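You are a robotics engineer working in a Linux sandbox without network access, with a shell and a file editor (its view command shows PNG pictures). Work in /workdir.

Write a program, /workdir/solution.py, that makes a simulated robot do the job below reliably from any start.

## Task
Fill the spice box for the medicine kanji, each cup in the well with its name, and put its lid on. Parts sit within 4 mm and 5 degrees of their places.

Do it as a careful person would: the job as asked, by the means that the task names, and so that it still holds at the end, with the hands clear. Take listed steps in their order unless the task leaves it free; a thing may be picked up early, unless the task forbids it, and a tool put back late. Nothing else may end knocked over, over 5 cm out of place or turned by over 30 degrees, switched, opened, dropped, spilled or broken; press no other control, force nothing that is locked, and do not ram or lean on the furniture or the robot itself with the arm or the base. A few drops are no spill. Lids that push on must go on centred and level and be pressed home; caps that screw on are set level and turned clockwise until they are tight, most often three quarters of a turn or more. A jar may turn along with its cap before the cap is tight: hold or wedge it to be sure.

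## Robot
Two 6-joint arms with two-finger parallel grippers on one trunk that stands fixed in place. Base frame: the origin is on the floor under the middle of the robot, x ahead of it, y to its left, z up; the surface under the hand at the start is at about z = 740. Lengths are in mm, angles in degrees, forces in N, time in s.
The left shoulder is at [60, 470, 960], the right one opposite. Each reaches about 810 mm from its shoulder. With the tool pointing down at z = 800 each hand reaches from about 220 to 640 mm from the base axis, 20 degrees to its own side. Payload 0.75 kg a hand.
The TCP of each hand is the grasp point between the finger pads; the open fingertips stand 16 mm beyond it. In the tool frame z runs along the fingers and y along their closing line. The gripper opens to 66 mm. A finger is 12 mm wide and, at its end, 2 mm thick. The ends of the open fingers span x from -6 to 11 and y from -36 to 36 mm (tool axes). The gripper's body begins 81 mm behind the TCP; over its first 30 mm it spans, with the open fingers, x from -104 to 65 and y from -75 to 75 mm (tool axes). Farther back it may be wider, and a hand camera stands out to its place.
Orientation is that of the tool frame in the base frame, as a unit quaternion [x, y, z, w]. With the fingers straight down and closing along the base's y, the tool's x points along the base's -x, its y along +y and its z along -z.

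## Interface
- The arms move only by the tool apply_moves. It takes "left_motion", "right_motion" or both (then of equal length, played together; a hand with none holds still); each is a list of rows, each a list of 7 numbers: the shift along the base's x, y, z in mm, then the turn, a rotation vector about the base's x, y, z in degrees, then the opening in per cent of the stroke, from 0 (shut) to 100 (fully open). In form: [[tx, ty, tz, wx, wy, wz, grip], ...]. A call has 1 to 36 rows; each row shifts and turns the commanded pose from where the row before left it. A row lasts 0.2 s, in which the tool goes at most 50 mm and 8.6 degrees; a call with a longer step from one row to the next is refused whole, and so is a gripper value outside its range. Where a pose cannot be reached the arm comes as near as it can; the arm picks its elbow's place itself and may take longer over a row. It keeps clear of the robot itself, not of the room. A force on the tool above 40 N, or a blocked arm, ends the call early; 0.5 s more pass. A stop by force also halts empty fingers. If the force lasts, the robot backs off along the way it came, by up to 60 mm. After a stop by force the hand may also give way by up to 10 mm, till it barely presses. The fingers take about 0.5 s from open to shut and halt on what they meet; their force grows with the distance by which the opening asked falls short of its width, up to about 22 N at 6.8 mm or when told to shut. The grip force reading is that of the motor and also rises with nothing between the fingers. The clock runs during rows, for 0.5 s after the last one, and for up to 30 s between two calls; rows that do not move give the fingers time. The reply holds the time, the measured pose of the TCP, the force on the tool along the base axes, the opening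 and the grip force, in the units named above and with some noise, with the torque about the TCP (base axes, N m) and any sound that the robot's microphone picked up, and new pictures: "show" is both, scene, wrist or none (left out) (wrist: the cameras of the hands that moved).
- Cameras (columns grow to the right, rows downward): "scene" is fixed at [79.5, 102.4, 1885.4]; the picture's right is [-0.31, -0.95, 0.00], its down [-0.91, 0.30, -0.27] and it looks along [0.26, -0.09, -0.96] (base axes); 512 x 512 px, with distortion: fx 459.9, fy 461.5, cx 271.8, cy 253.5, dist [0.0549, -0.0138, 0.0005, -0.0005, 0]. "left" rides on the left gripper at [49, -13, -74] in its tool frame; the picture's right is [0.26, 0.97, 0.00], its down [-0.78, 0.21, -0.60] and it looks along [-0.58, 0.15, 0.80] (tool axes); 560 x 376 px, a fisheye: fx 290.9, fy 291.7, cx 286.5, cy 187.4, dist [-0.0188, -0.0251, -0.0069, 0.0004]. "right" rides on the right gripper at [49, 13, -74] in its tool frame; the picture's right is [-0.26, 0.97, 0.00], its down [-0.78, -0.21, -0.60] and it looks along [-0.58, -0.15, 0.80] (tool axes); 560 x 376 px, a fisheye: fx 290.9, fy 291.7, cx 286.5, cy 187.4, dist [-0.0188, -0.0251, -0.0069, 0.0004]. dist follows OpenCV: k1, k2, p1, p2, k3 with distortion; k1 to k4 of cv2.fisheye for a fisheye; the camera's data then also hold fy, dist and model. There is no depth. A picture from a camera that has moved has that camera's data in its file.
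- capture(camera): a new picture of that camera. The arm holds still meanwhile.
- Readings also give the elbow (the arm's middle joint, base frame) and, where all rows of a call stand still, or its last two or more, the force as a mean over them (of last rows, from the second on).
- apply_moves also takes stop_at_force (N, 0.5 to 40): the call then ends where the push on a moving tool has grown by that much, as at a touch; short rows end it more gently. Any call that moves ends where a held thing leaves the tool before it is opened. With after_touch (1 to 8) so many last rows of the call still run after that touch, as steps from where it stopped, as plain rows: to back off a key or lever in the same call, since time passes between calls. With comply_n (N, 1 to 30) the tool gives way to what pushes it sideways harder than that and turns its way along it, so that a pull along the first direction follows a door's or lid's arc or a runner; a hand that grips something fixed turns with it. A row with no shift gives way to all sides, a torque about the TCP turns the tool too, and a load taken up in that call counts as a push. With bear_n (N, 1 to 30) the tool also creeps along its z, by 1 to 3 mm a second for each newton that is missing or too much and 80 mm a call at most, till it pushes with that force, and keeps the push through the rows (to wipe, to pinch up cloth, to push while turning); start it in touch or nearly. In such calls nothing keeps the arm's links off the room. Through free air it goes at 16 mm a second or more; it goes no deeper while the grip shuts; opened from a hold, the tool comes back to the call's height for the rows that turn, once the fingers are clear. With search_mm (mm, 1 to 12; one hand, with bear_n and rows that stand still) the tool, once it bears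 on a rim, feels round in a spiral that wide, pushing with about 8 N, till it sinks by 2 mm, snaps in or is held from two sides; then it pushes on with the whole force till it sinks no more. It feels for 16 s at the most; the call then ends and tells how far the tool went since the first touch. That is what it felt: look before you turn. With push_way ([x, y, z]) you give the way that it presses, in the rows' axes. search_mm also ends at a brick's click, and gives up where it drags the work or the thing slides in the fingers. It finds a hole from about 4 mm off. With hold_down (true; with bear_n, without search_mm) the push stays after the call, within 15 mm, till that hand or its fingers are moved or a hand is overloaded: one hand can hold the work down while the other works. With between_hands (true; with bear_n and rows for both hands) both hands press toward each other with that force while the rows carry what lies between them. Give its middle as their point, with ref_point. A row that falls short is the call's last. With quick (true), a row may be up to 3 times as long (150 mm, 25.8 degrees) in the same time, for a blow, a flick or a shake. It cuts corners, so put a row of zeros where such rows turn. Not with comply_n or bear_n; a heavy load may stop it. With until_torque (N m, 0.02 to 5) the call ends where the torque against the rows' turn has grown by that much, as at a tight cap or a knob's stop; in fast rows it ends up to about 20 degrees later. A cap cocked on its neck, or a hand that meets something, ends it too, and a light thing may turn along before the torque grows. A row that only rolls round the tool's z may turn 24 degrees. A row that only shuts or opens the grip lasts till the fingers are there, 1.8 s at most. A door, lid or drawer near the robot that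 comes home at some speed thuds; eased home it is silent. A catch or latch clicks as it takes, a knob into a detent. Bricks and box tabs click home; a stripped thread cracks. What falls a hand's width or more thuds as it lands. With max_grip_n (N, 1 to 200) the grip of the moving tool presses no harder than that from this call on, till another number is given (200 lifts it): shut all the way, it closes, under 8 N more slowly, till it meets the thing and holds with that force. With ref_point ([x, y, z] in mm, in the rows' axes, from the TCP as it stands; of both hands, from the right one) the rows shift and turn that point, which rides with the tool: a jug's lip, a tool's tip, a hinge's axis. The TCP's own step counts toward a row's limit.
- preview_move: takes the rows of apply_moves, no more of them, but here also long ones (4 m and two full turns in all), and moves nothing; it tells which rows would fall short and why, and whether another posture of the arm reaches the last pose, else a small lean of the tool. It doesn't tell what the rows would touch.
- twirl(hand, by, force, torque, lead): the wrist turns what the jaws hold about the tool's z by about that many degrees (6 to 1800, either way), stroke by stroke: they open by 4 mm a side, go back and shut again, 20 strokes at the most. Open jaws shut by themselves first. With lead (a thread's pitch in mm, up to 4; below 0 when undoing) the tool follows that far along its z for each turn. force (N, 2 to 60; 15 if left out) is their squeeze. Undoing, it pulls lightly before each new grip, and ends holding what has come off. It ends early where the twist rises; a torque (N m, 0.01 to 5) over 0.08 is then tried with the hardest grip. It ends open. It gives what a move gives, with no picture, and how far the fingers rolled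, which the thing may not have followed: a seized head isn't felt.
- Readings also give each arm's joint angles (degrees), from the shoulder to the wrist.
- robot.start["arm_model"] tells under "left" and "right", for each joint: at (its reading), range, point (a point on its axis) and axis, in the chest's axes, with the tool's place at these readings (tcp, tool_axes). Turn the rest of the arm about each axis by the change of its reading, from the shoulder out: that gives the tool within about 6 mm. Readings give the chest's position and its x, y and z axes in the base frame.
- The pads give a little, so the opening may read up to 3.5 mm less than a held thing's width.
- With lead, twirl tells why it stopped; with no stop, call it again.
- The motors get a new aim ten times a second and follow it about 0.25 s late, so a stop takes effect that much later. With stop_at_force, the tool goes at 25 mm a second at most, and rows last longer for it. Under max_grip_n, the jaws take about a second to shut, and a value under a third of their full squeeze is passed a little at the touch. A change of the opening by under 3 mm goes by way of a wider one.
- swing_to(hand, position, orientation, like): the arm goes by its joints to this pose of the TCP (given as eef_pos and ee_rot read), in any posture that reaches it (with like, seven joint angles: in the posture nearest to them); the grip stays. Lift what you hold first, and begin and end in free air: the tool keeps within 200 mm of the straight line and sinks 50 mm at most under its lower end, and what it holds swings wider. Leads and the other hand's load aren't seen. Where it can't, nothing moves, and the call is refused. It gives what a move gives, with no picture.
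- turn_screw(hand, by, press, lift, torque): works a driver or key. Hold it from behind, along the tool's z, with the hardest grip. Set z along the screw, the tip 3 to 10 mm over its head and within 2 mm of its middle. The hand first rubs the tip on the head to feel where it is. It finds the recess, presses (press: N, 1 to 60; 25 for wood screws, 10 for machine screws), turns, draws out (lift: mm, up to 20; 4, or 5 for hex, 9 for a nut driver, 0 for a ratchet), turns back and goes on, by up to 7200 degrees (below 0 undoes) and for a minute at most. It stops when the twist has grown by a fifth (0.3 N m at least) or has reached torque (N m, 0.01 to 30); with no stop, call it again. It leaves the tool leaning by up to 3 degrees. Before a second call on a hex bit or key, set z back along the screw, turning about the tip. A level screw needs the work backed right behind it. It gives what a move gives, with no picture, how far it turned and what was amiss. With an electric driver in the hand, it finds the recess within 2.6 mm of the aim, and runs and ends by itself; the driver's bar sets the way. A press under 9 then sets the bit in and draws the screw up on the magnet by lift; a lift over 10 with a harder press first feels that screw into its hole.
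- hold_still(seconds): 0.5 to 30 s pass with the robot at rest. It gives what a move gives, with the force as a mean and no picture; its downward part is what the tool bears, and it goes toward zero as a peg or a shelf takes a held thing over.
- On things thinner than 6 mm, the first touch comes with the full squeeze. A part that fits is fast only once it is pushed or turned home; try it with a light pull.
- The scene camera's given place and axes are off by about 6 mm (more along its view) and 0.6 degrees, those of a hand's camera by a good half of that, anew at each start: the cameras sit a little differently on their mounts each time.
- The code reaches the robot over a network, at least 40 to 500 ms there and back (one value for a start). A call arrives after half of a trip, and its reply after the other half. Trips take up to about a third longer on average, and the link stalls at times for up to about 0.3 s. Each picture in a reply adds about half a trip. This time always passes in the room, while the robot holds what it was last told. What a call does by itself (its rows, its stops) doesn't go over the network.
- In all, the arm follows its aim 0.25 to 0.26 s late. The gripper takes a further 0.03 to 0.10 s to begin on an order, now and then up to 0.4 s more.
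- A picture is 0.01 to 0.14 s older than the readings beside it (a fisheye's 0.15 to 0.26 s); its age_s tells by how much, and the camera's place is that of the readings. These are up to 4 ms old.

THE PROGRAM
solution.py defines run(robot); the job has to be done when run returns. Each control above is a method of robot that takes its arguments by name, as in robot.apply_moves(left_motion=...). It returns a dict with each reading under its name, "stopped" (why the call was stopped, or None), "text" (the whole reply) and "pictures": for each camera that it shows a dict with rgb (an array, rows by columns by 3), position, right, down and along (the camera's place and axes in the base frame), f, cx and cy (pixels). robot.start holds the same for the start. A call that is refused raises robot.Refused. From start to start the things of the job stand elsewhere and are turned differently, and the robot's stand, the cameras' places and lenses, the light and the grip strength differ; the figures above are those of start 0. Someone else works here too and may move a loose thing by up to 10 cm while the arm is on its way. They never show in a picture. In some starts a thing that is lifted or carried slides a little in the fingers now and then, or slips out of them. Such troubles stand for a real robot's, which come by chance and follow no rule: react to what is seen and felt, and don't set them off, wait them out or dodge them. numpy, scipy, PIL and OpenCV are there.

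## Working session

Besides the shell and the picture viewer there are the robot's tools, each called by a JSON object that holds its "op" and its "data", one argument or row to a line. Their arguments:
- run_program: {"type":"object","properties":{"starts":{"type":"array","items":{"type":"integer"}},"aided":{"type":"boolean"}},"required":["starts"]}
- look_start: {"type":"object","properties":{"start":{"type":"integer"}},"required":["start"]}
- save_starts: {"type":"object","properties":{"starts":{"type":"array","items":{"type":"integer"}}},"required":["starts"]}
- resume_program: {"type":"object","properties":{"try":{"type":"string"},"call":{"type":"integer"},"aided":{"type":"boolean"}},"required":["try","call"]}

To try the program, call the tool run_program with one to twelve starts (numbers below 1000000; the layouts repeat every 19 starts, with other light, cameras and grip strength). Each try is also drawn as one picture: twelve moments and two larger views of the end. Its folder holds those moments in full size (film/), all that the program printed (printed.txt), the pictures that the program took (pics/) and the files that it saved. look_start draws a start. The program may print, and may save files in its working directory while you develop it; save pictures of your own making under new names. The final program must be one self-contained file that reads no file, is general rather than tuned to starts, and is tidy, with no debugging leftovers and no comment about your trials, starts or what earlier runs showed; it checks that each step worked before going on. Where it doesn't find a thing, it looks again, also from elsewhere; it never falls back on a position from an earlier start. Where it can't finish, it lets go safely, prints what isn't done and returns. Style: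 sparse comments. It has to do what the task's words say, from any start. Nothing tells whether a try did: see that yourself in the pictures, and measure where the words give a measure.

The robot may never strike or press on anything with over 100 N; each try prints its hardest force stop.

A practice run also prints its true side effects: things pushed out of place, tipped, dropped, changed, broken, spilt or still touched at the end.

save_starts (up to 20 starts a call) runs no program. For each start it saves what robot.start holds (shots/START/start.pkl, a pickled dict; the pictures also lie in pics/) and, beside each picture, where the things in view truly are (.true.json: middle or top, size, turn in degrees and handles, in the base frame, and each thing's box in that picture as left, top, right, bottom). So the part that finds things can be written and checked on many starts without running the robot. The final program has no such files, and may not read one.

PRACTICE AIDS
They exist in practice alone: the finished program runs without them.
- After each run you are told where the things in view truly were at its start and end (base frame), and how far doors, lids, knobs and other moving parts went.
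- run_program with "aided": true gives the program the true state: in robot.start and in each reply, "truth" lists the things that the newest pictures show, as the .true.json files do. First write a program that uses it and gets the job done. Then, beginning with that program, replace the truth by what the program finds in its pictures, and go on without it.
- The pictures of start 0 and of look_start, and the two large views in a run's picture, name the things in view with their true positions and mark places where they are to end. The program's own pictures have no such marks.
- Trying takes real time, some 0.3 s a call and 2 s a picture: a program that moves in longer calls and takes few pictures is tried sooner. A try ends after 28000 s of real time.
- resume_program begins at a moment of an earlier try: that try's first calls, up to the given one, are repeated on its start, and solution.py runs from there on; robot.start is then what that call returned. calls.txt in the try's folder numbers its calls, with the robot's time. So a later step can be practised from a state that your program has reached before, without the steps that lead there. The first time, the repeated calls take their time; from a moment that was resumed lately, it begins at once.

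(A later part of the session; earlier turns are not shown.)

{"op": "run_program", "data": {
  "starts": [126,127,128,129,130,132]
}}

```text
start 126: the program ran to its end; ended at 297 s after 172 calls; force stops 0; side effects: none; picture: runs/051_start126/film.png
truly, at the start (base frame, mm): spice box middle [411.0, 25.0, 760.0], turned -94.0 degrees; turmeric cup middle [592.0, 303.0, 763.0], turned -68.0 degrees; cumin cup middle [453.0, 522.0, 763.0], turned -147.0 degrees; cress cup middle [531.0, 508.0, 763.0], turned 178.0 degrees; ginger cup middle [305.0, 390.0, 767.0], turned -88.0 degrees; pepper cup middle [414.0, 215.0, 767.0], turned 112.0 degrees; fenugreek cup middle [583.0, 393.0, 763.0], turned -179.0 degrees; cardamom cup middle [487.0, 372.0, 767.0], turned 119.0 degrees; spice box lid middle [421.0, -286.0, 775.0], turned 77.0 degrees; mustard cup middle [312.0, 300.0, 767.0], turned -93.0 degrees; chilli cup middle [397.0, 300.0, 767.0], turned -100.0 degrees; cream tray middle [397.0, 300.0, 745.0], turned -90.0 degrees; leaflet middle [691.0, 30.0, 873.0], turned -90.0 degrees
truly, at the end (base frame, mm): spice box middle [411.0, 25.0, 760.0], turned -94.0 degrees; turmeric cup middle [412.0, 25.0, 776.0], turned -102.0 degrees; cress cup middle [468.0, -13.0, 776.0], turned 124.0 degrees; ginger cup middle [471.0, 55.0, 776.0], turned -59.0 degrees; pepper cup middle [415.0, 93.0, 776.0], turned 112.0 degrees; fenugreek cup middle [355.0, 64.0, 776.0], turned 136.0 degrees; cardamom cup middle [349.0, -4.0, 776.0], turned 104.0 degrees; spice box lid middle [410.0, 25.0, 806.0], turned 104.0 degrees; mustard cup middle [312.0, 300.0, 767.0], turned -93.0 degrees; chilli cup middle [397.0, 300.0, 767.0], turned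 -100.0 degrees; cream tray middle [397.0, 300.0, 745.0], turned -90.0 degrees; paste cup middle [697.0, 315.0, 776.0], turned -90.0 degrees
The box is filled and its lid is on.

start 127: the program ran to its end; ended at 682 s after 296 calls; force stops 0; side effects: none; picture: runs/051_start127/film.png
truly, at the start (base frame, mm): spice box middle [408.0, -140.0, 760.0], turned -107.0 degrees; turmeric cup middle [397.0, 65.0, 767.0], turned -93.0 degrees; cumin cup middle [354.0, 225.0, 767.0], turned 27.0 degrees; cress cup middle [454.0, 226.0, 767.0], turned 1.0 degrees; ginger cup middle [312.0, 65.0, 767.0], turned -86.0 degrees; pepper cup middle [303.0, 350.0, 763.0], turned -108.0 degrees; fenugreek cup middle [423.0, 357.0, 763.0], turned 179.0 degrees; cardamom cup middle [503.0, 75.0, 767.0], turned 60.0 degrees; spice box lid middle [447.0, -509.0, 775.0], turned -74.0 degrees; mustard cup middle [312.0, 150.0, 767.0], turned -93.0 degrees; chilli cup middle [397.0, 150.0, 767.0], turned -100.0 degrees; cream tray middle [397.0, 150.0, 745.0], turned -90.0 degrees; leaflet middle [683.0, -119.0, 873.0], turned -91.0 degrees; paste cup middle [697.0, 165.0, 776.0], turned -90.0 degrees
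truly, at the end (base frame, mm): spice box middle [408.0, -140.0, 760.0], turned -107.0 degrees; cress cup middle [453.0, -190.0, 776.0], turned -70.0 degrees; ginger cup middle [475.0, -125.0, 776.0], turned -113.0 degrees; pepper cup middle [428.0, -74.0, 776.0], turned -96.0 degrees; fenugreek cup middle [361.0, -89.0, 776.0], turned 138.0 degrees; cardamom cup middle [341.0, -155.0, 776.0], turned -2.0 degrees; spice box lid middle [406.0, -140.0, 806.0], turned -25.0 degrees; mustard cup middle [312.0, 150.0, 767.0], turned -93.0 degrees; chilli cup middle [397.0, 150.0, 767.0], turned -100.0 degrees; cream tray middle [397.0, 150.0, 745.0], turned -90.0 degrees
the left arm stopped in row 9 (left hand): the held thing left the tool; the commanded pose is now the measured one
The box is filled and its lid is on.

start 128: the program ran to its end; ended at 471 s after 267 calls; force stops 0; side effects: none; picture: runs/051_start128/film.png
truly, at the start (base frame, mm): spice box middle [458.0, -61.0, 760.0], turned -72.0 degrees; turmeric cup middle [417.0, 158.0, 767.0], turned -176.0 degrees; cumin cup middle [349.0, 315.0, 767.0], turned -101.0 degrees; cress cup middle [310.0, 416.0, 763.0], turned -130.0 degrees; ginger cup middle [346.0, 145.0, 767.0], turned -87.0 degrees; pepper cup middle [638.0, 390.0, 763.0], turned -107.0 degrees; fenugreek cup middle [506.0, 130.0, 767.0], turned 76.0 degrees; cardamom cup middle [623.0, 243.0, 763.0], turned -22.0 degrees; spice box lid middle [455.0, -362.0, 775.0], turned -59.0 degrees; mustard cup middle [348.0, 230.0, 767.0], turned -94.0 degrees; chilli cup middle [433.0, 229.0, 767.0], turned -101.0 degrees; cream tray middle [433.0, 229.0, 745.0], turned -91.0 degrees; leaflet middle [727.0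, -32.0, 873.0], turned -92.0 degrees; paste cup middle [747.0, 265.0, 776.0], turned -90.0 degrees
truly, at the end (base frame, mm): spice box middle [458.0, -61.0, 760.0], turned -72.0 degrees; turmeric cup middle [458.0, -61.0, 776.0], turned 141.0 degrees; cumin cup middle [478.0, -125.0, 776.0], turned 100.0 degrees; cress cup middle [525.0, -75.0, 776.0], turned -149.0 degrees; ginger cup middle [503.0, -10.0, 776.0], turned -110.0 degrees; pepper cup middle [436.0, 5.0, 776.0], turned -169.0 degrees; fenugreek cup middle [391.0, -45.0, 776.0], turned 58.0 degrees; spice box lid middle [459.0, -61.0, 806.0], turned -29.0 degrees; mustard cup middle [348.0, 230.0, 767.0], turned -94.0 degrees; chilli cup middle [433.0, 229.0, 767.0], turned -101.0 degrees; cream tray middle [433.0, 229.0, 745.0], turned -91.0 degrees
the left arm stopped in row 8 (left hand): the held thing left the tool; the commanded pose is now the measured one
the right arm stopped in row 9 (right hand): the held thing left the tool; the commanded pose is now the measured one
The box is filled and its lid is on.

start 129: the program ran to its end; ended at 431 s after 244 calls; force stops 0; side effects: none; picture: runs/051_start129/film.png
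truly, at the start (base frame, mm): spice box middle [415.0, -138.0, 760.0], turned 10.0 degrees; turmeric cup middle [467.0, 81.0, 767.0], turned 179.0 degrees; cumin cup middle [362.0, 235.0, 767.0], turned -100.0 degrees; cress cup middle [610.0, 218.0, 763.0], turned -61.0 degrees; ginger cup middle [362.0, 65.0, 767.0], turned -86.0 degrees; pepper cup middle [400.0, 391.0, 763.0], turned 93.0 degrees; fenugreek cup middle [541.0, 128.0, 767.0], turned 136.0 degrees; cardamom cup middle [563.0, 379.0, 763.0], turned -33.0 degrees; spice box lid middle [449.0, -409.0, 775.0], turned 84.0 degrees; mustard cup middle [362.0, 150.0, 767.0], turned -93.0 degrees; chilli cup middle [447.0, 150.0, 767.0], turned -100.0 degrees; cream tray middle [447.0, 150.0, 745.0], turned -90.0 degrees; leaflet middle [719.0, -119.0, 873.0], turned -86.0 degrees
truly, at the end (base frame, mm): spice box middle [415.0, -138.0, 760.0], turned 10.0 degrees; cumin cup middle [482.0, -125.0, 776.0], turned -166.0 degrees; cress cup middle [439.0, -74.0, 776.0], turned -87.0 degrees; pepper cup middle [348.0, -150.0, 776.0], turned 69.0 degrees; fenugreek cup middle [392.0, -202.0, 776.0], turned 100.0 degrees; spice box lid middle [415.0, -137.0, 806.0], turned 119.0 degrees; mustard cup middle [361.0, 150.0, 767.0], turned -93.0 degrees; chilli cup middle [446.0, 150.0, 767.0], turned -100.0 degrees; cream tray middle [446.0, 150.0, 745.0], turned -90.0 degrees
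The box is filled and its lid is on.

start 130: the program ran to its end; ended at 450 s after 249 calls; force stops 0; side effects: none; picture: runs/051_start130/film.png
truly, at the start (base frame, mm): spice box middle [429.0, -106.0, 760.0], turned -95.0 degrees; turmeric cup middle [397.0, 115.0, 767.0], turned -93.0 degrees; cumin cup middle [496.0, 397.0, 763.0], turned 164.0 degrees; cress cup middle [582.0, 220.0, 763.0], turned -17.0 degrees; ginger cup middle [312.0, 115.0, 767.0], turned -86.0 degrees; pepper cup middle [645.0, 349.0, 763.0], turned -117.0 degrees; fenugreek cup middle [494.0, 143.0, 767.0], turned 109.0 degrees; cardamom cup middle [359.0, 276.0, 767.0], turned 134.0 degrees; spice box lid middle [435.0, -471.0, 775.0], turned -72.0 degrees; mustard cup middle [312.0, 200.0, 767.0], turned -93.0 degrees; chilli cup middle [397.0, 200.0, 767.0], turned -100.0 degrees; cream tray middle [397.0, 200.0, 745.0], turned -90.0 degrees; paste cup middle [697.0, 215.0, 776.0], turned -90.0 degrees
truly, at the end (base frame, mm): spice box middle [429.0, -106.0, 760.0], turned -95.0 degrees; turmeric cup middle [428.0, -105.0, 776.0], turned -128.0 degrees; cumin cup middle [423.0, -173.0, 776.0], turned 92.0 degrees; cress cup middle [484.0, -145.0, 776.0], turned -85.0 degrees; ginger cup middle [490.0, -78.0, 776.0], turned -110.0 degrees; pepper cup middle [434.0, -39.0, 776.0], turned -143.0 degrees; fenugreek cup middle [372.0, -66.0, 776.0], turned 86.0 degrees; cardamom cup middle [367.0, -134.0, 776.0], turned 70.0 degrees; spice box lid middle [430.0, -107.0, 806.0], turned -28.0 degrees; mustard cup middle [312.0, 200.0, 767.0], turned -93.0 degrees; chilli cup middle [397.0, 200.0, 767.0], turned -100.0 degrees; cream tray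 middle [397.0, 200.0, 745.0], turned -90.0 degrees
the turmeric cup is not where it was
The box is filled and its lid is on.

start 132: the program ran to its end; ended at 511 s after 245 calls; force stops 0; side effects: none; picture: runs/051_start132/film.png
truly, at the start (base frame, mm): spice box middle [462.0, -36.0, 760.0], turned -84.0 degrees; turmeric cup middle [657.0, 247.0, 763.0], turned -146.0 degrees; cumin cup middle [634.0, 428.0, 763.0], turned 4.0 degrees; cress cup middle [535.0, 283.0, 767.0], turned -82.0 degrees; ginger cup middle [362.0, 165.0, 767.0], turned -86.0 degrees; pepper cup middle [473.0, 463.0, 763.0], turned -82.0 degrees; fenugreek cup middle [492.0, 151.0, 767.0], turned -77.0 degrees; cardamom cup middle [382.0, 325.0, 767.0], turned 83.0 degrees; spice box lid middle [527.0, -389.0, 775.0], turned -4.0 degrees; leaflet middle [724.0, -30.0, 873.0], turned -93.0 degrees; mustard cup middle [362.0, 250.0, 767.0], turned -93.0 degrees; chilli cup middle [447.0, 250.0, 767.0], turned -100.0 degrees
truly, at the end (base frame, mm): spice box middle [462.0, -36.0, 760.0], turned -84.0 degrees; turmeric cup middle [462.0, -35.0, 776.0], turned 178.0 degrees; cumin cup middle [469.0, -104.0, 776.0], turned -70.0 degrees; cress cup middle [524.0, -63.0, 776.0], turned -140.0 degrees; ginger cup middle [516.0, 3.0, 776.0], turned -50.0 degrees; pepper cup middle [454.0, 31.0, 776.0], turned -109.0 degrees; fenugreek cup middle [399.0, -8.0, 776.0], turned -95.0 degrees; cardamom cup middle [407.0, -76.0, 776.0], turned 15.0 degrees; spice box lid middle [461.0, -36.0, 806.0], turned 33.0 degrees; mustard cup middle [362.0, 250.0, 767.0], turned -93.0 degrees; chilli cup middle [447.0, 250.0, 767.0], turned -100.0 degrees;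 cream tray middle [447.0, 250.0, 745.0], turned -90.0 degrees
the left arm stopped in row 9 (left hand): the held thing left the tool; the commanded pose is now the measured one
The box is filled and its lid is on.
```

```bash
cd /workdir; cp v/final.py v/final_051.py; cat dev/meas.py dev/chk.py; python3 dev/meas.py <<'E'
126 411 25 -94 412 25 471 55 468 -13 - - 349 -4 355 64 415 93 410 25
127 408 -140 -107 - - 475 -125 453 -190 - - 341 -155 361 -89 428 -74 406 -140
128 458 -61 -72 458 -61 503 -10 525 -75 478 -125 - - 391 -45 436 5 459 -61
129 415 -138 10 - - - - 439 -74 482 -125 - - 392 -202 348 -150 415 -137
130 429 -106 -95 428 -105 490 -78 484 -145 423 -173 367 -134 372 -66 434 -39 430 -107
132 462 -36 -84 462 -35 516 3 524 -63 469 -104 407 -76 399 -8 454 31 461 -36
E
python3 dev/chk.py 051
```

```text
import sys,re,numpy as np
ORDER=["turmeric","ginger","cress","cumin","cardamom","fenugreek","pepper"]
for line in sys.stdin:
    p=line.split(); name=p[0]; v=np.array([float(x) if x!='-' else np.nan for x in p[1:]]); box,yaw,pts=v[:2],v[2],v[3:].reshape(-1,2)
    want=[box]+[box+68*np.array([np.cos(a),np.sin(a)]) for a in np.radians(yaw+120-60*np.arange(6))]+[box]
    print(name,np.round(np.linalg.norm(pts-want,axis=1),1))
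import sys,glob,cv2,numpy as np
tiles=[]
for d in sorted(glob.glob(f'/workdir/runs/{sys.argv[1]}_start*')):
    fs=sorted(glob.glob(d+'/pics/*_right.png'))
    a=cv2.imread(fs[-4])[:,90:470]; b=cv2.imread(fs[-1])[:,90:470]
    cv2.putText(a,d.split('start')[-1],(5,365),0,0.9,(0,255,255),2); tiles.append(np.hstack([a[:, :],cv2.resize(b,(190,188))[np.r_[0:188,0:188]*0+np.r_[0:188,[187]*188]]]))
while len(tiles)%3: tiles.append(0*tiles[0])
cv2.imwrite('/workdir/v/a.png',np.vstack([np.hstack(tiles[i:i+3]) for i in range(0,len(tiles),3)]))
126 [1.  1.1 0.6 nan 1.2 1.  0.8 1. ]
127 [nan 0.8 1.4 nan 0.8 1.4 1.  2. ]
128 [0.  0.7 0.5 1.2 nan 1.9 1.7 1. ]
129 [nan nan 0.7 1.2 nan 0.3 0.2 1. ]
130 [1.4 1.  0.7 0.7 0.8 1.6 1.2 1.4]
132 [1.  1.4 0.7 0.4 0.  0.9 1.1 1. ]
```

View /workdir/v/a.png

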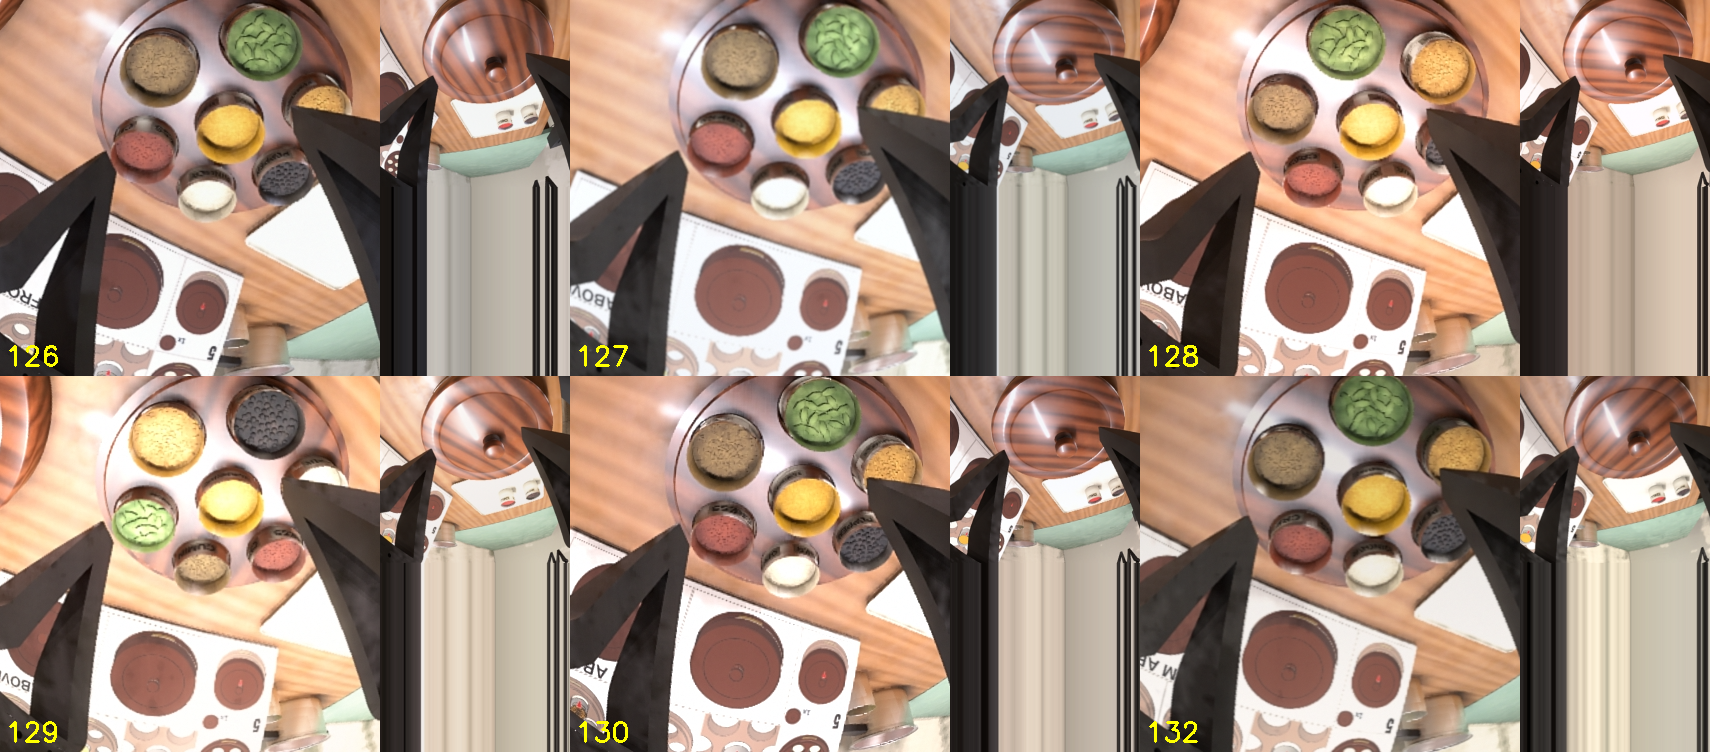

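{"op": "run_program", "data": {
  "starts": [134,135,136,137,138,139,140]
}}

```text
start 134: the program ran to its end; ended at 395 s after 202 calls; force stops 0; side effects: none; picture: runs/052_start134/film.png
truly, at the start (base frame, mm): spice box middle [417.0, -83.0, 760.0], turned -100.0 degrees; turmeric cup middle [397.0, 115.0, 767.0], turned -93.0 degrees; cumin cup middle [366.0, 290.0, 767.0], turned 142.0 degrees; cress cup middle [482.0, 200.0, 767.0], turned -79.0 degrees; ginger cup middle [312.0, 115.0, 767.0], turned -86.0 degrees; pepper cup middle [501.0, 383.0, 763.0], turned 121.0 degrees; fenugreek cup middle [581.0, 219.0, 763.0], turned 172.0 degrees; cardamom cup middle [624.0, 337.0, 763.0], turned -115.0 degrees; spice box lid middle [386.0, -376.0, 775.0], turned -141.0 degrees; chilli cup middle [397.0, 200.0, 767.0], turned -100.0 degrees; mustard cup middle [312.0, 200.0, 767.0], turned -93.0 degrees; cream tray middle [397.0, 200.0, 745.0], turned -90.0 degrees; leaflet middle [670.0, -98.0, 873.0], turned -90.0 degrees; paste cup middle [697.0, 215.0, 776.0], turned -90.0 degrees
truly, at the end (base frame, mm): spice box middle [416.0, -82.0, 760.0], turned -100.0 degrees; turmeric cup middle [417.0, -82.0, 776.0], turned -84.0 degrees; cress cup middle [468.0, -127.0, 776.0], turned -148.0 degrees; ginger cup middle [480.0, -60.0, 776.0], turned -109.0 degrees; pepper cup middle [428.0, -16.0, 776.0], turned 90.0 degrees; fenugreek cup middle [364.0, -37.0, 776.0], turned 138.0 degrees; cardamom cup middle [351.0, -105.0, 776.0], turned -144.0 degrees; spice box lid middle [415.0, -83.0, 806.0], turned -111.0 degrees; mustard cup middle [312.0, 200.0, 767.0], turned -93.0 degrees; chilli cup middle [397.0, 200.0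, 767.0], turned -100.0 degrees; cream tray middle [397.0, 200.0, 745.0], turned -90.0 degrees
The box is filled and its lid is on.

start 135: the program ran to its end; ended at 369 s after 213 calls; force stops 0; side effects: none; picture: runs/052_start135/film.png
truly, at the start (base frame, mm): spice box middle [449.0, -64.0, 760.0], turned 176.0 degrees; turmeric cup middle [450.0, 143.0, 767.0], turned -97.0 degrees; cumin cup middle [378.0, 319.0, 767.0], turned -104.0 degrees; cress cup middle [466.0, 432.0, 763.0], turned -56.0 degrees; ginger cup middle [365.0, 149.0, 767.0], turned -90.0 degrees; pepper cup middle [547.0, 212.0, 767.0], turned 176.0 degrees; fenugreek cup middle [627.0, 317.0, 763.0], turned -14.0 degrees; cardamom cup middle [463.0, 312.0, 767.0], turned -83.0 degrees; spice box lid middle [471.0, -346.0, 775.0], turned 35.0 degrees; mustard cup middle [372.0, 234.0, 767.0], turned -97.0 degrees; chilli cup middle [456.0, 227.0, 767.0], turned -104.0 degrees; cream tray middle [456.0, 227.0, 745.0], turned -94.0 degrees
truly, at the end (base frame, mm): spice box middle [449.0, -64.0, 760.0], turned 176.0 degrees; turmeric cup middle [448.0, -64.0, 776.0], turned -102.0 degrees; cumin cup middle [380.0, -59.0, 776.0], turned -138.0 degrees; cress cup middle [410.0, -120.0, 776.0], turned -122.0 degrees; ginger cup middle [480.0, -125.0, 776.0], turned -103.0 degrees; pepper cup middle [517.0, -70.0, 776.0], turned 150.0 degrees; fenugreek cup middle [487.0, -7.0, 776.0], turned -62.0 degrees; spice box lid middle [449.0, -63.0, 806.0], turned 65.0 degrees; mustard cup middle [371.0, 234.0, 767.0], turned -97.0 degrees; chilli cup middle [456.0, 228.0, 767.0], turned -104.0 degrees; cream tray middle [455.0, 227.0, 745.0], turned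 -94.0 degrees
The box is filled and its lid is on.

start 136: the program ran to its end; ended at 484 s after 278 calls; force stops 0; side effects: none; picture: runs/052_start136/film.png
truly, at the start (base frame, mm): spice box middle [418.0, -58.0, 760.0], turned 95.0 degrees; turmeric cup middle [293.0, 307.0, 767.0], turned -8.0 degrees; cumin cup middle [414.0, 335.0, 767.0], turned 62.0 degrees; cress cup middle [589.0, 388.0, 763.0], turned 122.0 degrees; ginger cup middle [295.0, 153.0, 767.0], turned -91.0 degrees; pepper cup middle [612.0, 254.0, 763.0], turned 108.0 degrees; fenugreek cup middle [474.0, 252.0, 767.0], turned -39.0 degrees; cardamom cup middle [402.0, 437.0, 763.0], turned -9.0 degrees; spice box lid middle [401.0, -375.0, 775.0], turned 20.0 degrees; mustard cup middle [302.0, 238.0, 767.0], turned -98.0 degrees; chilli cup middle [386.0, 231.0, 767.0], turned -105.0 degrees; cream tray middle [386.0, 231.0, 745.0], turned -95.0 degrees; leaflet middle [682.0, -20.0, 873.0], turned -92.0 degrees
truly, at the end (base frame, mm): spice box middle [418.0, -57.0, 760.0], turned 95.0 degrees; turmeric cup middle [417.0, -58.0, 776.0], turned -28.0 degrees; cumin cup middle [412.0, 10.0, 776.0], turned -6.0 degrees; cress cup middle [356.0, -29.0, 776.0], turned 75.0 degrees; ginger cup middle [363.0, -96.0, 776.0], turned -79.0 degrees; pepper cup middle [424.0, -125.0, 776.0], turned 66.0 degrees; fenugreek cup middle [479.0, -86.0, 776.0], turned -97.0 degrees; cardamom cup middle [473.0, -18.0, 776.0], turned -119.0 degrees; spice box lid middle [418.0, -57.0, 806.0], turned 54.0 degrees; mustard cup middle [302.0, 238.0, 767.0], turned -98.0 degrees; chilli cup middle [386.0, 231.0, 767.0], turned -105.0 degrees; cream tray middle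 [386.0, 231.0, 745.0], turned -95.0 degrees; paste cup middle [697.0, 265.0, 776.0], turned -90.0 degrees
the left arm stopped in row 8 (left hand): the held thing left the tool; the commanded pose is now the measured one
the cress cup is not where it was
the right arm stopped in row 8 (right hand): the held thing left the tool; the commanded pose is now the measured one
The box is filled and its lid is on.

start 137: the program ran to its end; ended at 505 s after 241 calls; force stops 0; side effects: none; picture: runs/052_start137/film.png
truly, at the start (base frame, mm): spice box middle [393.0, -64.0, 760.0], turned -80.0 degrees; turmeric cup middle [394.0, 150.0, 767.0], turned -90.0 degrees; cumin cup middle [382.0, 442.0, 763.0], turned -59.0 degrees; cress cup middle [390.0, 317.0, 767.0], turned -53.0 degrees; ginger cup middle [290.0, 474.0, 763.0], turned -107.0 degrees; pepper cup middle [292.0, 310.0, 767.0], turned 134.0 degrees; fenugreek cup middle [609.0, 335.0, 763.0], turned 131.0 degrees; cardamom cup middle [631.0, 472.0, 763.0], turned -159.0 degrees; spice box lid middle [420.0, -378.0, 775.0], turned 107.0 degrees; chilli cup middle [390.0, 235.0, 767.0], turned -97.0 degrees; mustard cup middle [305.0, 231.0, 767.0], turned -90.0 degrees; cream tray middle [390.0, 235.0, 745.0], turned -87.0 degrees; leaflet middle [682.0, -11.0, 873.0], turned -90.0 degrees; paste cup middle [697.0, 265.0, 776.0], turned -90.0 degrees
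truly, at the end (base frame, mm): spice box middle [393.0, -63.0, 760.0], turned -80.0 degrees; turmeric cup middle [394.0, -63.0, 776.0], turned -105.0 degrees; cumin cup middle [404.0, -130.0, 776.0], turned -100.0 degrees; cress cup middle [455.0, -87.0, 776.0], turned -113.0 degrees; ginger cup middle [444.0, -19.0, 776.0], turned 179.0 degrees; pepper cup middle [380.0, 5.0, 776.0], turned 68.0 degrees; fenugreek cup middle [329.0, -39.0, 776.0], turned 87.0 degrees; spice box lid middle [392.0, -64.0, 806.0], turned 143.0 degrees; mustard cup middle [305.0, 231.0, 767.0], turned -90.0 degrees; chilli cup middle [390.0, 235.0, 767.0], turned -97.0 degrees; cream tray middle [390.0, 235.0, 745.0], turned -87.0 degrees; paste cup middle [697.0, 265.0, 776.0], turned -90.0 degrees
the left arm stopped in row 10 (left hand): the held thing left the tool; the commanded pose is now the measured one
The box is filled and its lid is on.

start 138: the program ran to its end; ended at 391 s after 229 calls; force stops 0; side effects: none; picture: runs/052_start138/film.png
truly, at the start (base frame, mm): spice box middle [468.0, -37.0, 760.0], turned -92.0 degrees; turmeric cup middle [431.0, 154.0, 767.0], turned -97.0 degrees; cumin cup middle [357.0, 329.0, 767.0], turned -104.0 degrees; cress cup middle [664.0, 482.0, 763.0], turned 155.0 degrees; ginger cup middle [444.0, 310.0, 767.0], turned 106.0 degrees; pepper cup middle [382.0, 452.0, 763.0], turned 7.0 degrees; fenugreek cup middle [640.0, 306.0, 763.0], turned 133.0 degrees; cardamom cup middle [526.0, 309.0, 767.0], turned -114.0 degrees; spice box lid middle [441.0, -323.0, 775.0], turned -66.0 degrees; chilli cup middle [437.0, 238.0, 767.0], turned -104.0 degrees; mustard cup middle [352.0, 244.0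, 767.0], turned -97.0 degrees; cream tray middle [437.0, 238.0, 745.0], turned -94.0 degrees; paste cup middle [747.0, 265.0, 776.0], turned -90.0 degrees
truly, at the end (base frame, mm): spice box middle [468.0, -37.0, 760.0], turned -91.0 degrees; turmeric cup middle [467.0, -37.0, 776.0], turned -107.0 degrees; cumin cup middle [465.0, -105.0, 776.0], turned -177.0 degrees; cress cup middle [525.0, -72.0, 776.0], turned 67.0 degrees; ginger cup middle [527.0, -5.0, 776.0], turned 68.0 degrees; pepper cup middle [470.0, 31.0, 776.0], turned 14.0 degrees; fenugreek cup middle [409.0, -1.0, 776.0], turned 96.0 degrees; cardamom cup middle [407.0, -69.0, 776.0], turned -137.0 degrees; spice box lid middle [467.0, -35.0, 806.0], turned -40.0 degrees; mustard cup middle [352.0, 244.0, 767.0], turned -97.0 degrees; chilli cup middle [437.0, 238.0, 767.0], turned -104.0 degrees; cream tray middle [437.0, 238.0, 745.0], turned -94.0 degrees
The box is filled and its lid is on.

start 139: the program ran to its end; ended at 451 s after 216 calls; force stops 0; side effects: none; picture: runs/052_start139/film.png
truly, at the start (base frame, mm): spice box middle [427.0, -9.0, 760.0], turned -98.0 degrees; turmeric cup middle [384.0, 195.0, 767.0], turned -96.0 degrees; cumin cup middle [308.0, 369.0, 767.0], turned -103.0 degrees; cress cup middle [482.0, 483.0, 763.0], turned -146.0 degrees; ginger cup middle [278.0, 212.0, 767.0], turned -31.0 degrees; pepper cup middle [383.0, 531.0, 763.0], turned 24.0 degrees; fenugreek cup middle [453.0, 355.0, 767.0], turned -175.0 degrees; cardamom cup middle [615.0, 336.0, 763.0], turned 25.0 degrees; spice box lid middle [480.0, -324.0, 775.0], turned 180.0 degrees; chilli cup middle [388.0, 280.0, 767.0], turned -103.0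 degrees; mustard cup middle [303.0, 284.0, 767.0], turned -96.0 degrees; cream tray middle [388.0, 280.0, 745.0], turned -93.0 degrees; leaflet middle [687.0, 15.0, 873.0], turned -90.0 degrees; paste cup middle [697.0, 315.0, 776.0], turned -90.0 degrees
truly, at the end (base frame, mm): spice box middle [427.0, -9.0, 760.0], turned -98.0 degrees; turmeric cup middle [427.0, -8.0, 776.0], turned -107.0 degrees; cress cup middle [481.0, -49.0, 776.0], turned 107.0 degrees; ginger cup middle [490.0, 17.0, 776.0], turned 12.0 degrees; pepper cup middle [436.0, 59.0, 776.0], turned 2.0 degrees; fenugreek cup middle [374.0, 34.0, 776.0], turned 147.0 degrees; cardamom cup middle [364.0, -34.0, 776.0], turned 5.0 degrees; spice box lid middle [427.0, -8.0, 806.0], turned -148.0 degrees; mustard cup middle [303.0, 285.0, 767.0], turned -96.0 degrees; chilli cup middle [388.0, 280.0, 767.0], turned -103.0 degrees; cream tray middle [387.0, 280.0, 745.0], turned -93.0 degrees; paste cup middle [697.0, 315.0, 776.0], turned -90.0 degrees
The box is filled and its lid is on.

start 140: the program ran to its end; ended at 472 s after 245 calls; force stops 0; side effects: none; picture: runs/052_start140/film.png
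truly, at the start (base frame, mm): spice box middle [471.0, -152.0, 760.0], turned -92.0 degrees; turmeric cup middle [518.0, 366.0, 763.0], turned 178.0 degrees; cumin cup middle [356.0, 217.0, 767.0], turned 117.0 degrees; cress cup middle [327.0, 359.0, 763.0], turned -144.0 degrees; ginger cup middle [337.0, 50.0, 767.0], turned -164.0 degrees; pepper cup middle [506.0, 185.0, 767.0], turned -17.0 degrees; fenugreek cup middle [485.0, 38.0, 767.0], turned 116.0 degrees; cardamom cup middle [432.0, 211.0, 767.0], turned -75.0 degrees; spice box lid middle [517.0, -507.0, 775.0], turned 20.0 degrees; mustard cup middle [352.0, 121.0, 767.0], turned -89.0 degrees; chilli cup middle [437.0, 126.0, 767.0], turned -96.0 degrees; cream tray middle [437.0, 126.0, 745.0], turned -86.0 degrees
truly, at the end (base frame, mm): spice box middle [471.0, -152.0, 760.0], turned -92.0 degrees; turmeric cup middle [470.0, -152.0, 776.0], turned 112.0 degrees; cumin cup middle [468.0, -220.0, 776.0], turned 78.0 degrees; cress cup middle [528.0, -188.0, 776.0], turned 159.0 degrees; ginger cup middle [530.0, -120.0, 776.0], turned 171.0 degrees; pepper cup middle [473.0, -83.0, 776.0], turned -67.0 degrees; fenugreek cup middle [413.0, -116.0, 776.0], turned 90.0 degrees; spice box lid middle [470.0, -152.0, 806.0], turned 62.0 degrees; mustard cup middle [352.0, 120.0, 767.0], turned -89.0 degrees; chilli cup middle [437.0, 126.0, 767.0], turned -96.0 degrees; cream tray middle [437.0, 126.0, 745.0], turned -86.0 degrees
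The box is filled and its lid is on.
```

```bash
cd /workdir; md5sum solution.py; python3 dev/meas.py <<'E'
134 416 -82 -100 417 -82 480 -60 468 -127 - - 351 -105 364 -37 428 -16 415 -83
135 449 -64 176 448 -64 480 -125 410 -120 380 -59 - - 487 -7 517 -70 449 -63
136 418 -57 95 417 -58 363 -96 356 -29 412 10 473 -18 479 -86 424 -125 418 -57
137 393 -63 -80 394 -63 444 -19 455 -87 404 -130 - - 329 -39 380 5 392 -64
138 468 -37 -91 467 -37 527 -5 525 -72 465 -105 407 -69 409 -1 470 31 467 -35
139 427 -9 -98 427 -8 490 17 481 -49 - - 364 -34 374 34 436 59 427 -8
140 471 -152 -92 470 -152 530 -120 528 -188 468 -220 - - 413 -116 473 -83 470 -152
E
python3 dev/chk.py 052
```

```text
b78f85449ded450b5af3508e09b415b4  solution.py
134 [1.  1.3 1.3 nan 1.1 1.3 1.  1.4]
135 [1.  1.2 1.  1.2 nan 0.6 1.3 1. ]
136 [1.4 0.7 0.8 0.7 0.7 0.7 0.3 0. ]
137 [1.  1.1 2.  0.8 nan 0.7 1.6 1.4]
138 [1.  1.1 1.3 1.8 1.8 1.2 0.8 2.2]
139 [1.  0.5 1.9 nan 0.5 1.3 0.8 1. ]
140 [1.  1.  0.7 0.6 nan 0.3 1.1 1. ]
```

View /workdir/v/a.png

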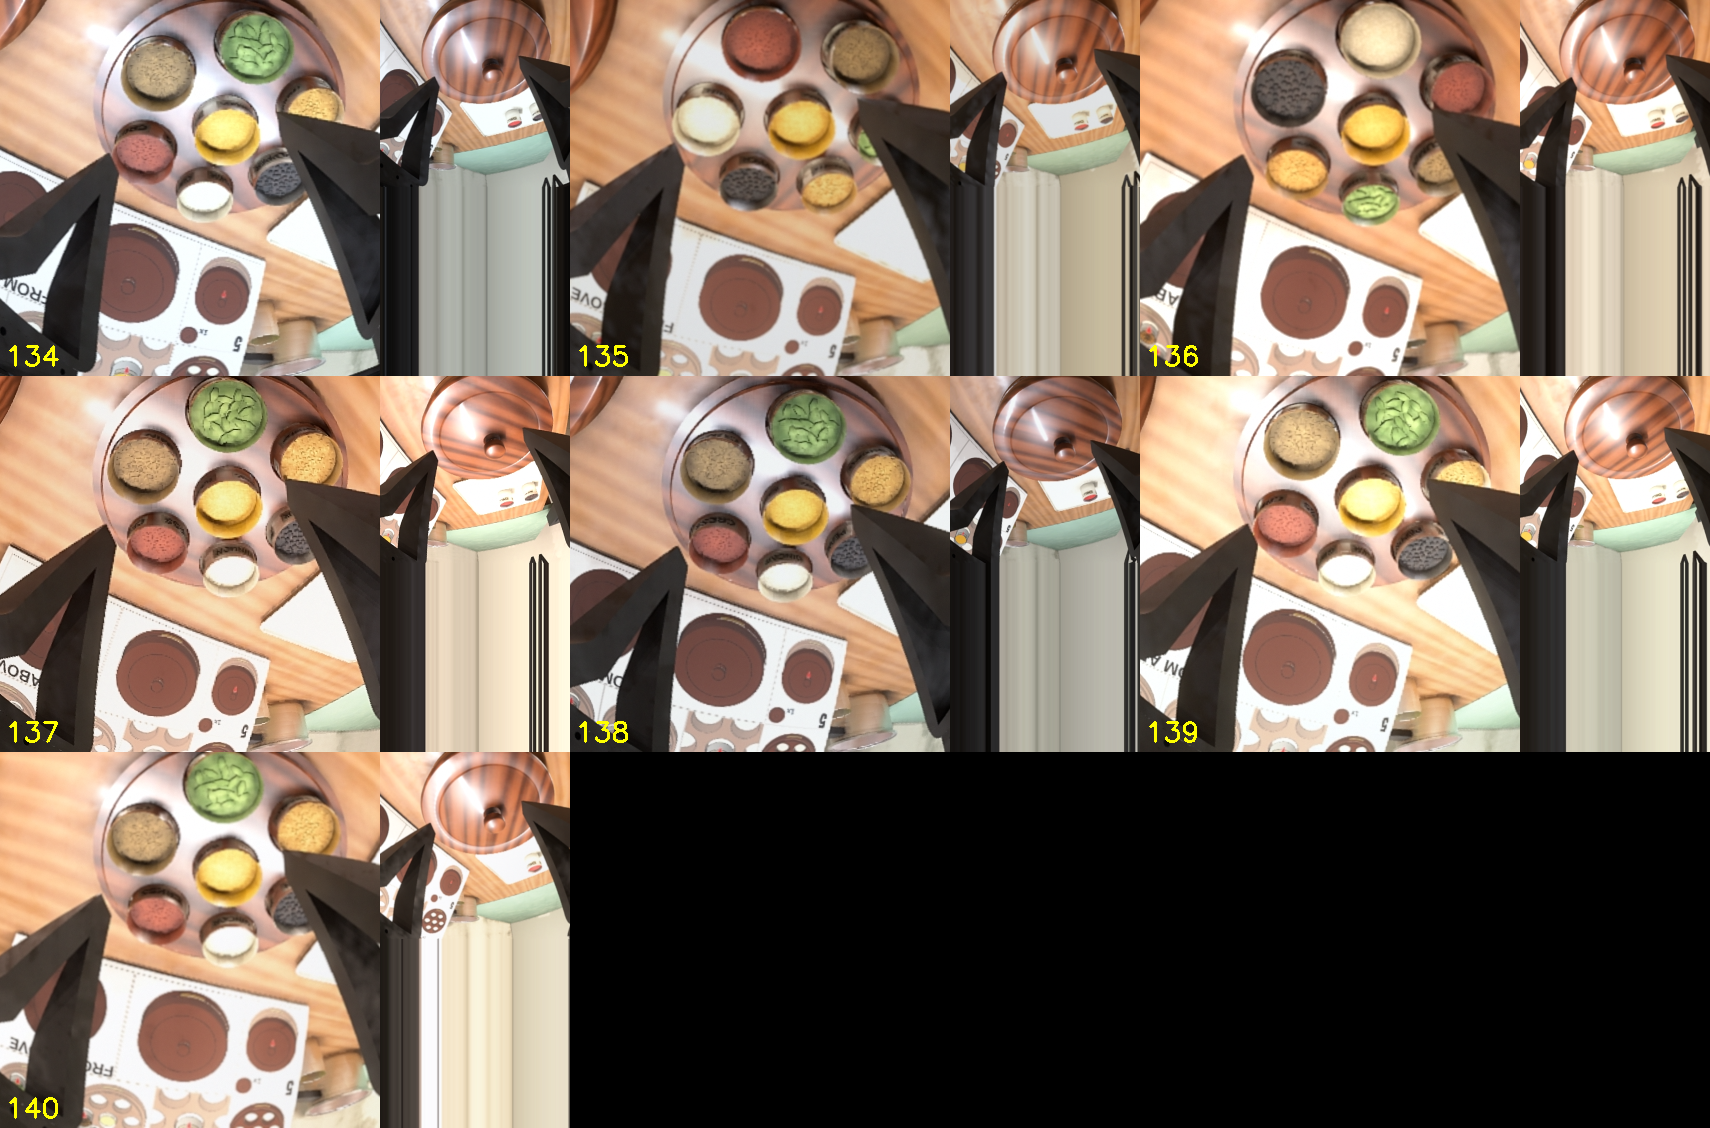

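```bash
cd /workdir; grep -n '#' solution.py | cut -c1-150; echo ---; grep -n 'open(\|pickle\|truth\|note(\|print(\|import \|sleep\|imwrite\|set_printoptions' solution.py; python3 -c "print(sorted(set(range(19))-{s%19 for s in [126,127,128,129,130,132,134,135,136,137,138,139,140]}), [s%19 for s in (141,142,143,144,150,152)])"
```

```text
14:# Shapes in mm. The box's frame lies in the middle of its top face, a cup's in the middle of its mouth.
21:# Room to move: over the cups and the box, between the robot's body and the tall things at the back.
24:# The hand, in tool axes. HAND's last column is how much it matters if that point touches something.
34:# The leaflet's order: the middle well, then the others clockwise. Each label has a dot of its spice's colour.
65:# ---------------------------------------------------------------- geometry
154:# ---------------------------------------------------------------- pictures
475:# ---------------------------------------------------------------- arms
715:# ---------------------------------------------------------------- finding things
864:# ---------------------------------------------------------------- the job
866:# Each new study of the box looks from other sides (degrees) and bears a little more misfit (sigmas).
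873:        # Till the box has been seen, this is only where to look first.
905:            # A fall is noticed late: it lies some way back.
915:    # The box, and the arms' calibration on it
1010:    # Finding the cups
1075:    # Moving the cups
1255:    # A cup that has fallen
1385:    # The lid
1475:        # The knob may have slid in the fingers, so the hand's height tells only of a plain miss.
---
2:from collections import namedtuple
3:from itertools import product
5:import cv2
6:import numpy as np
7:from scipy import ndimage
8:from scipy.optimize import least_squares, linear_sum_assignment
9:from scipy.spatial.transform import Rotation
60:        print(trouble)
1510:        print("The box is filled and its lid is on.")
1513:        print(f"Stopped: {reason}. Not in place: {', '.join(left)}.")
[0, 8, 9, 10, 11, 17] [8, 9, 10, 11, 17, 0]
```

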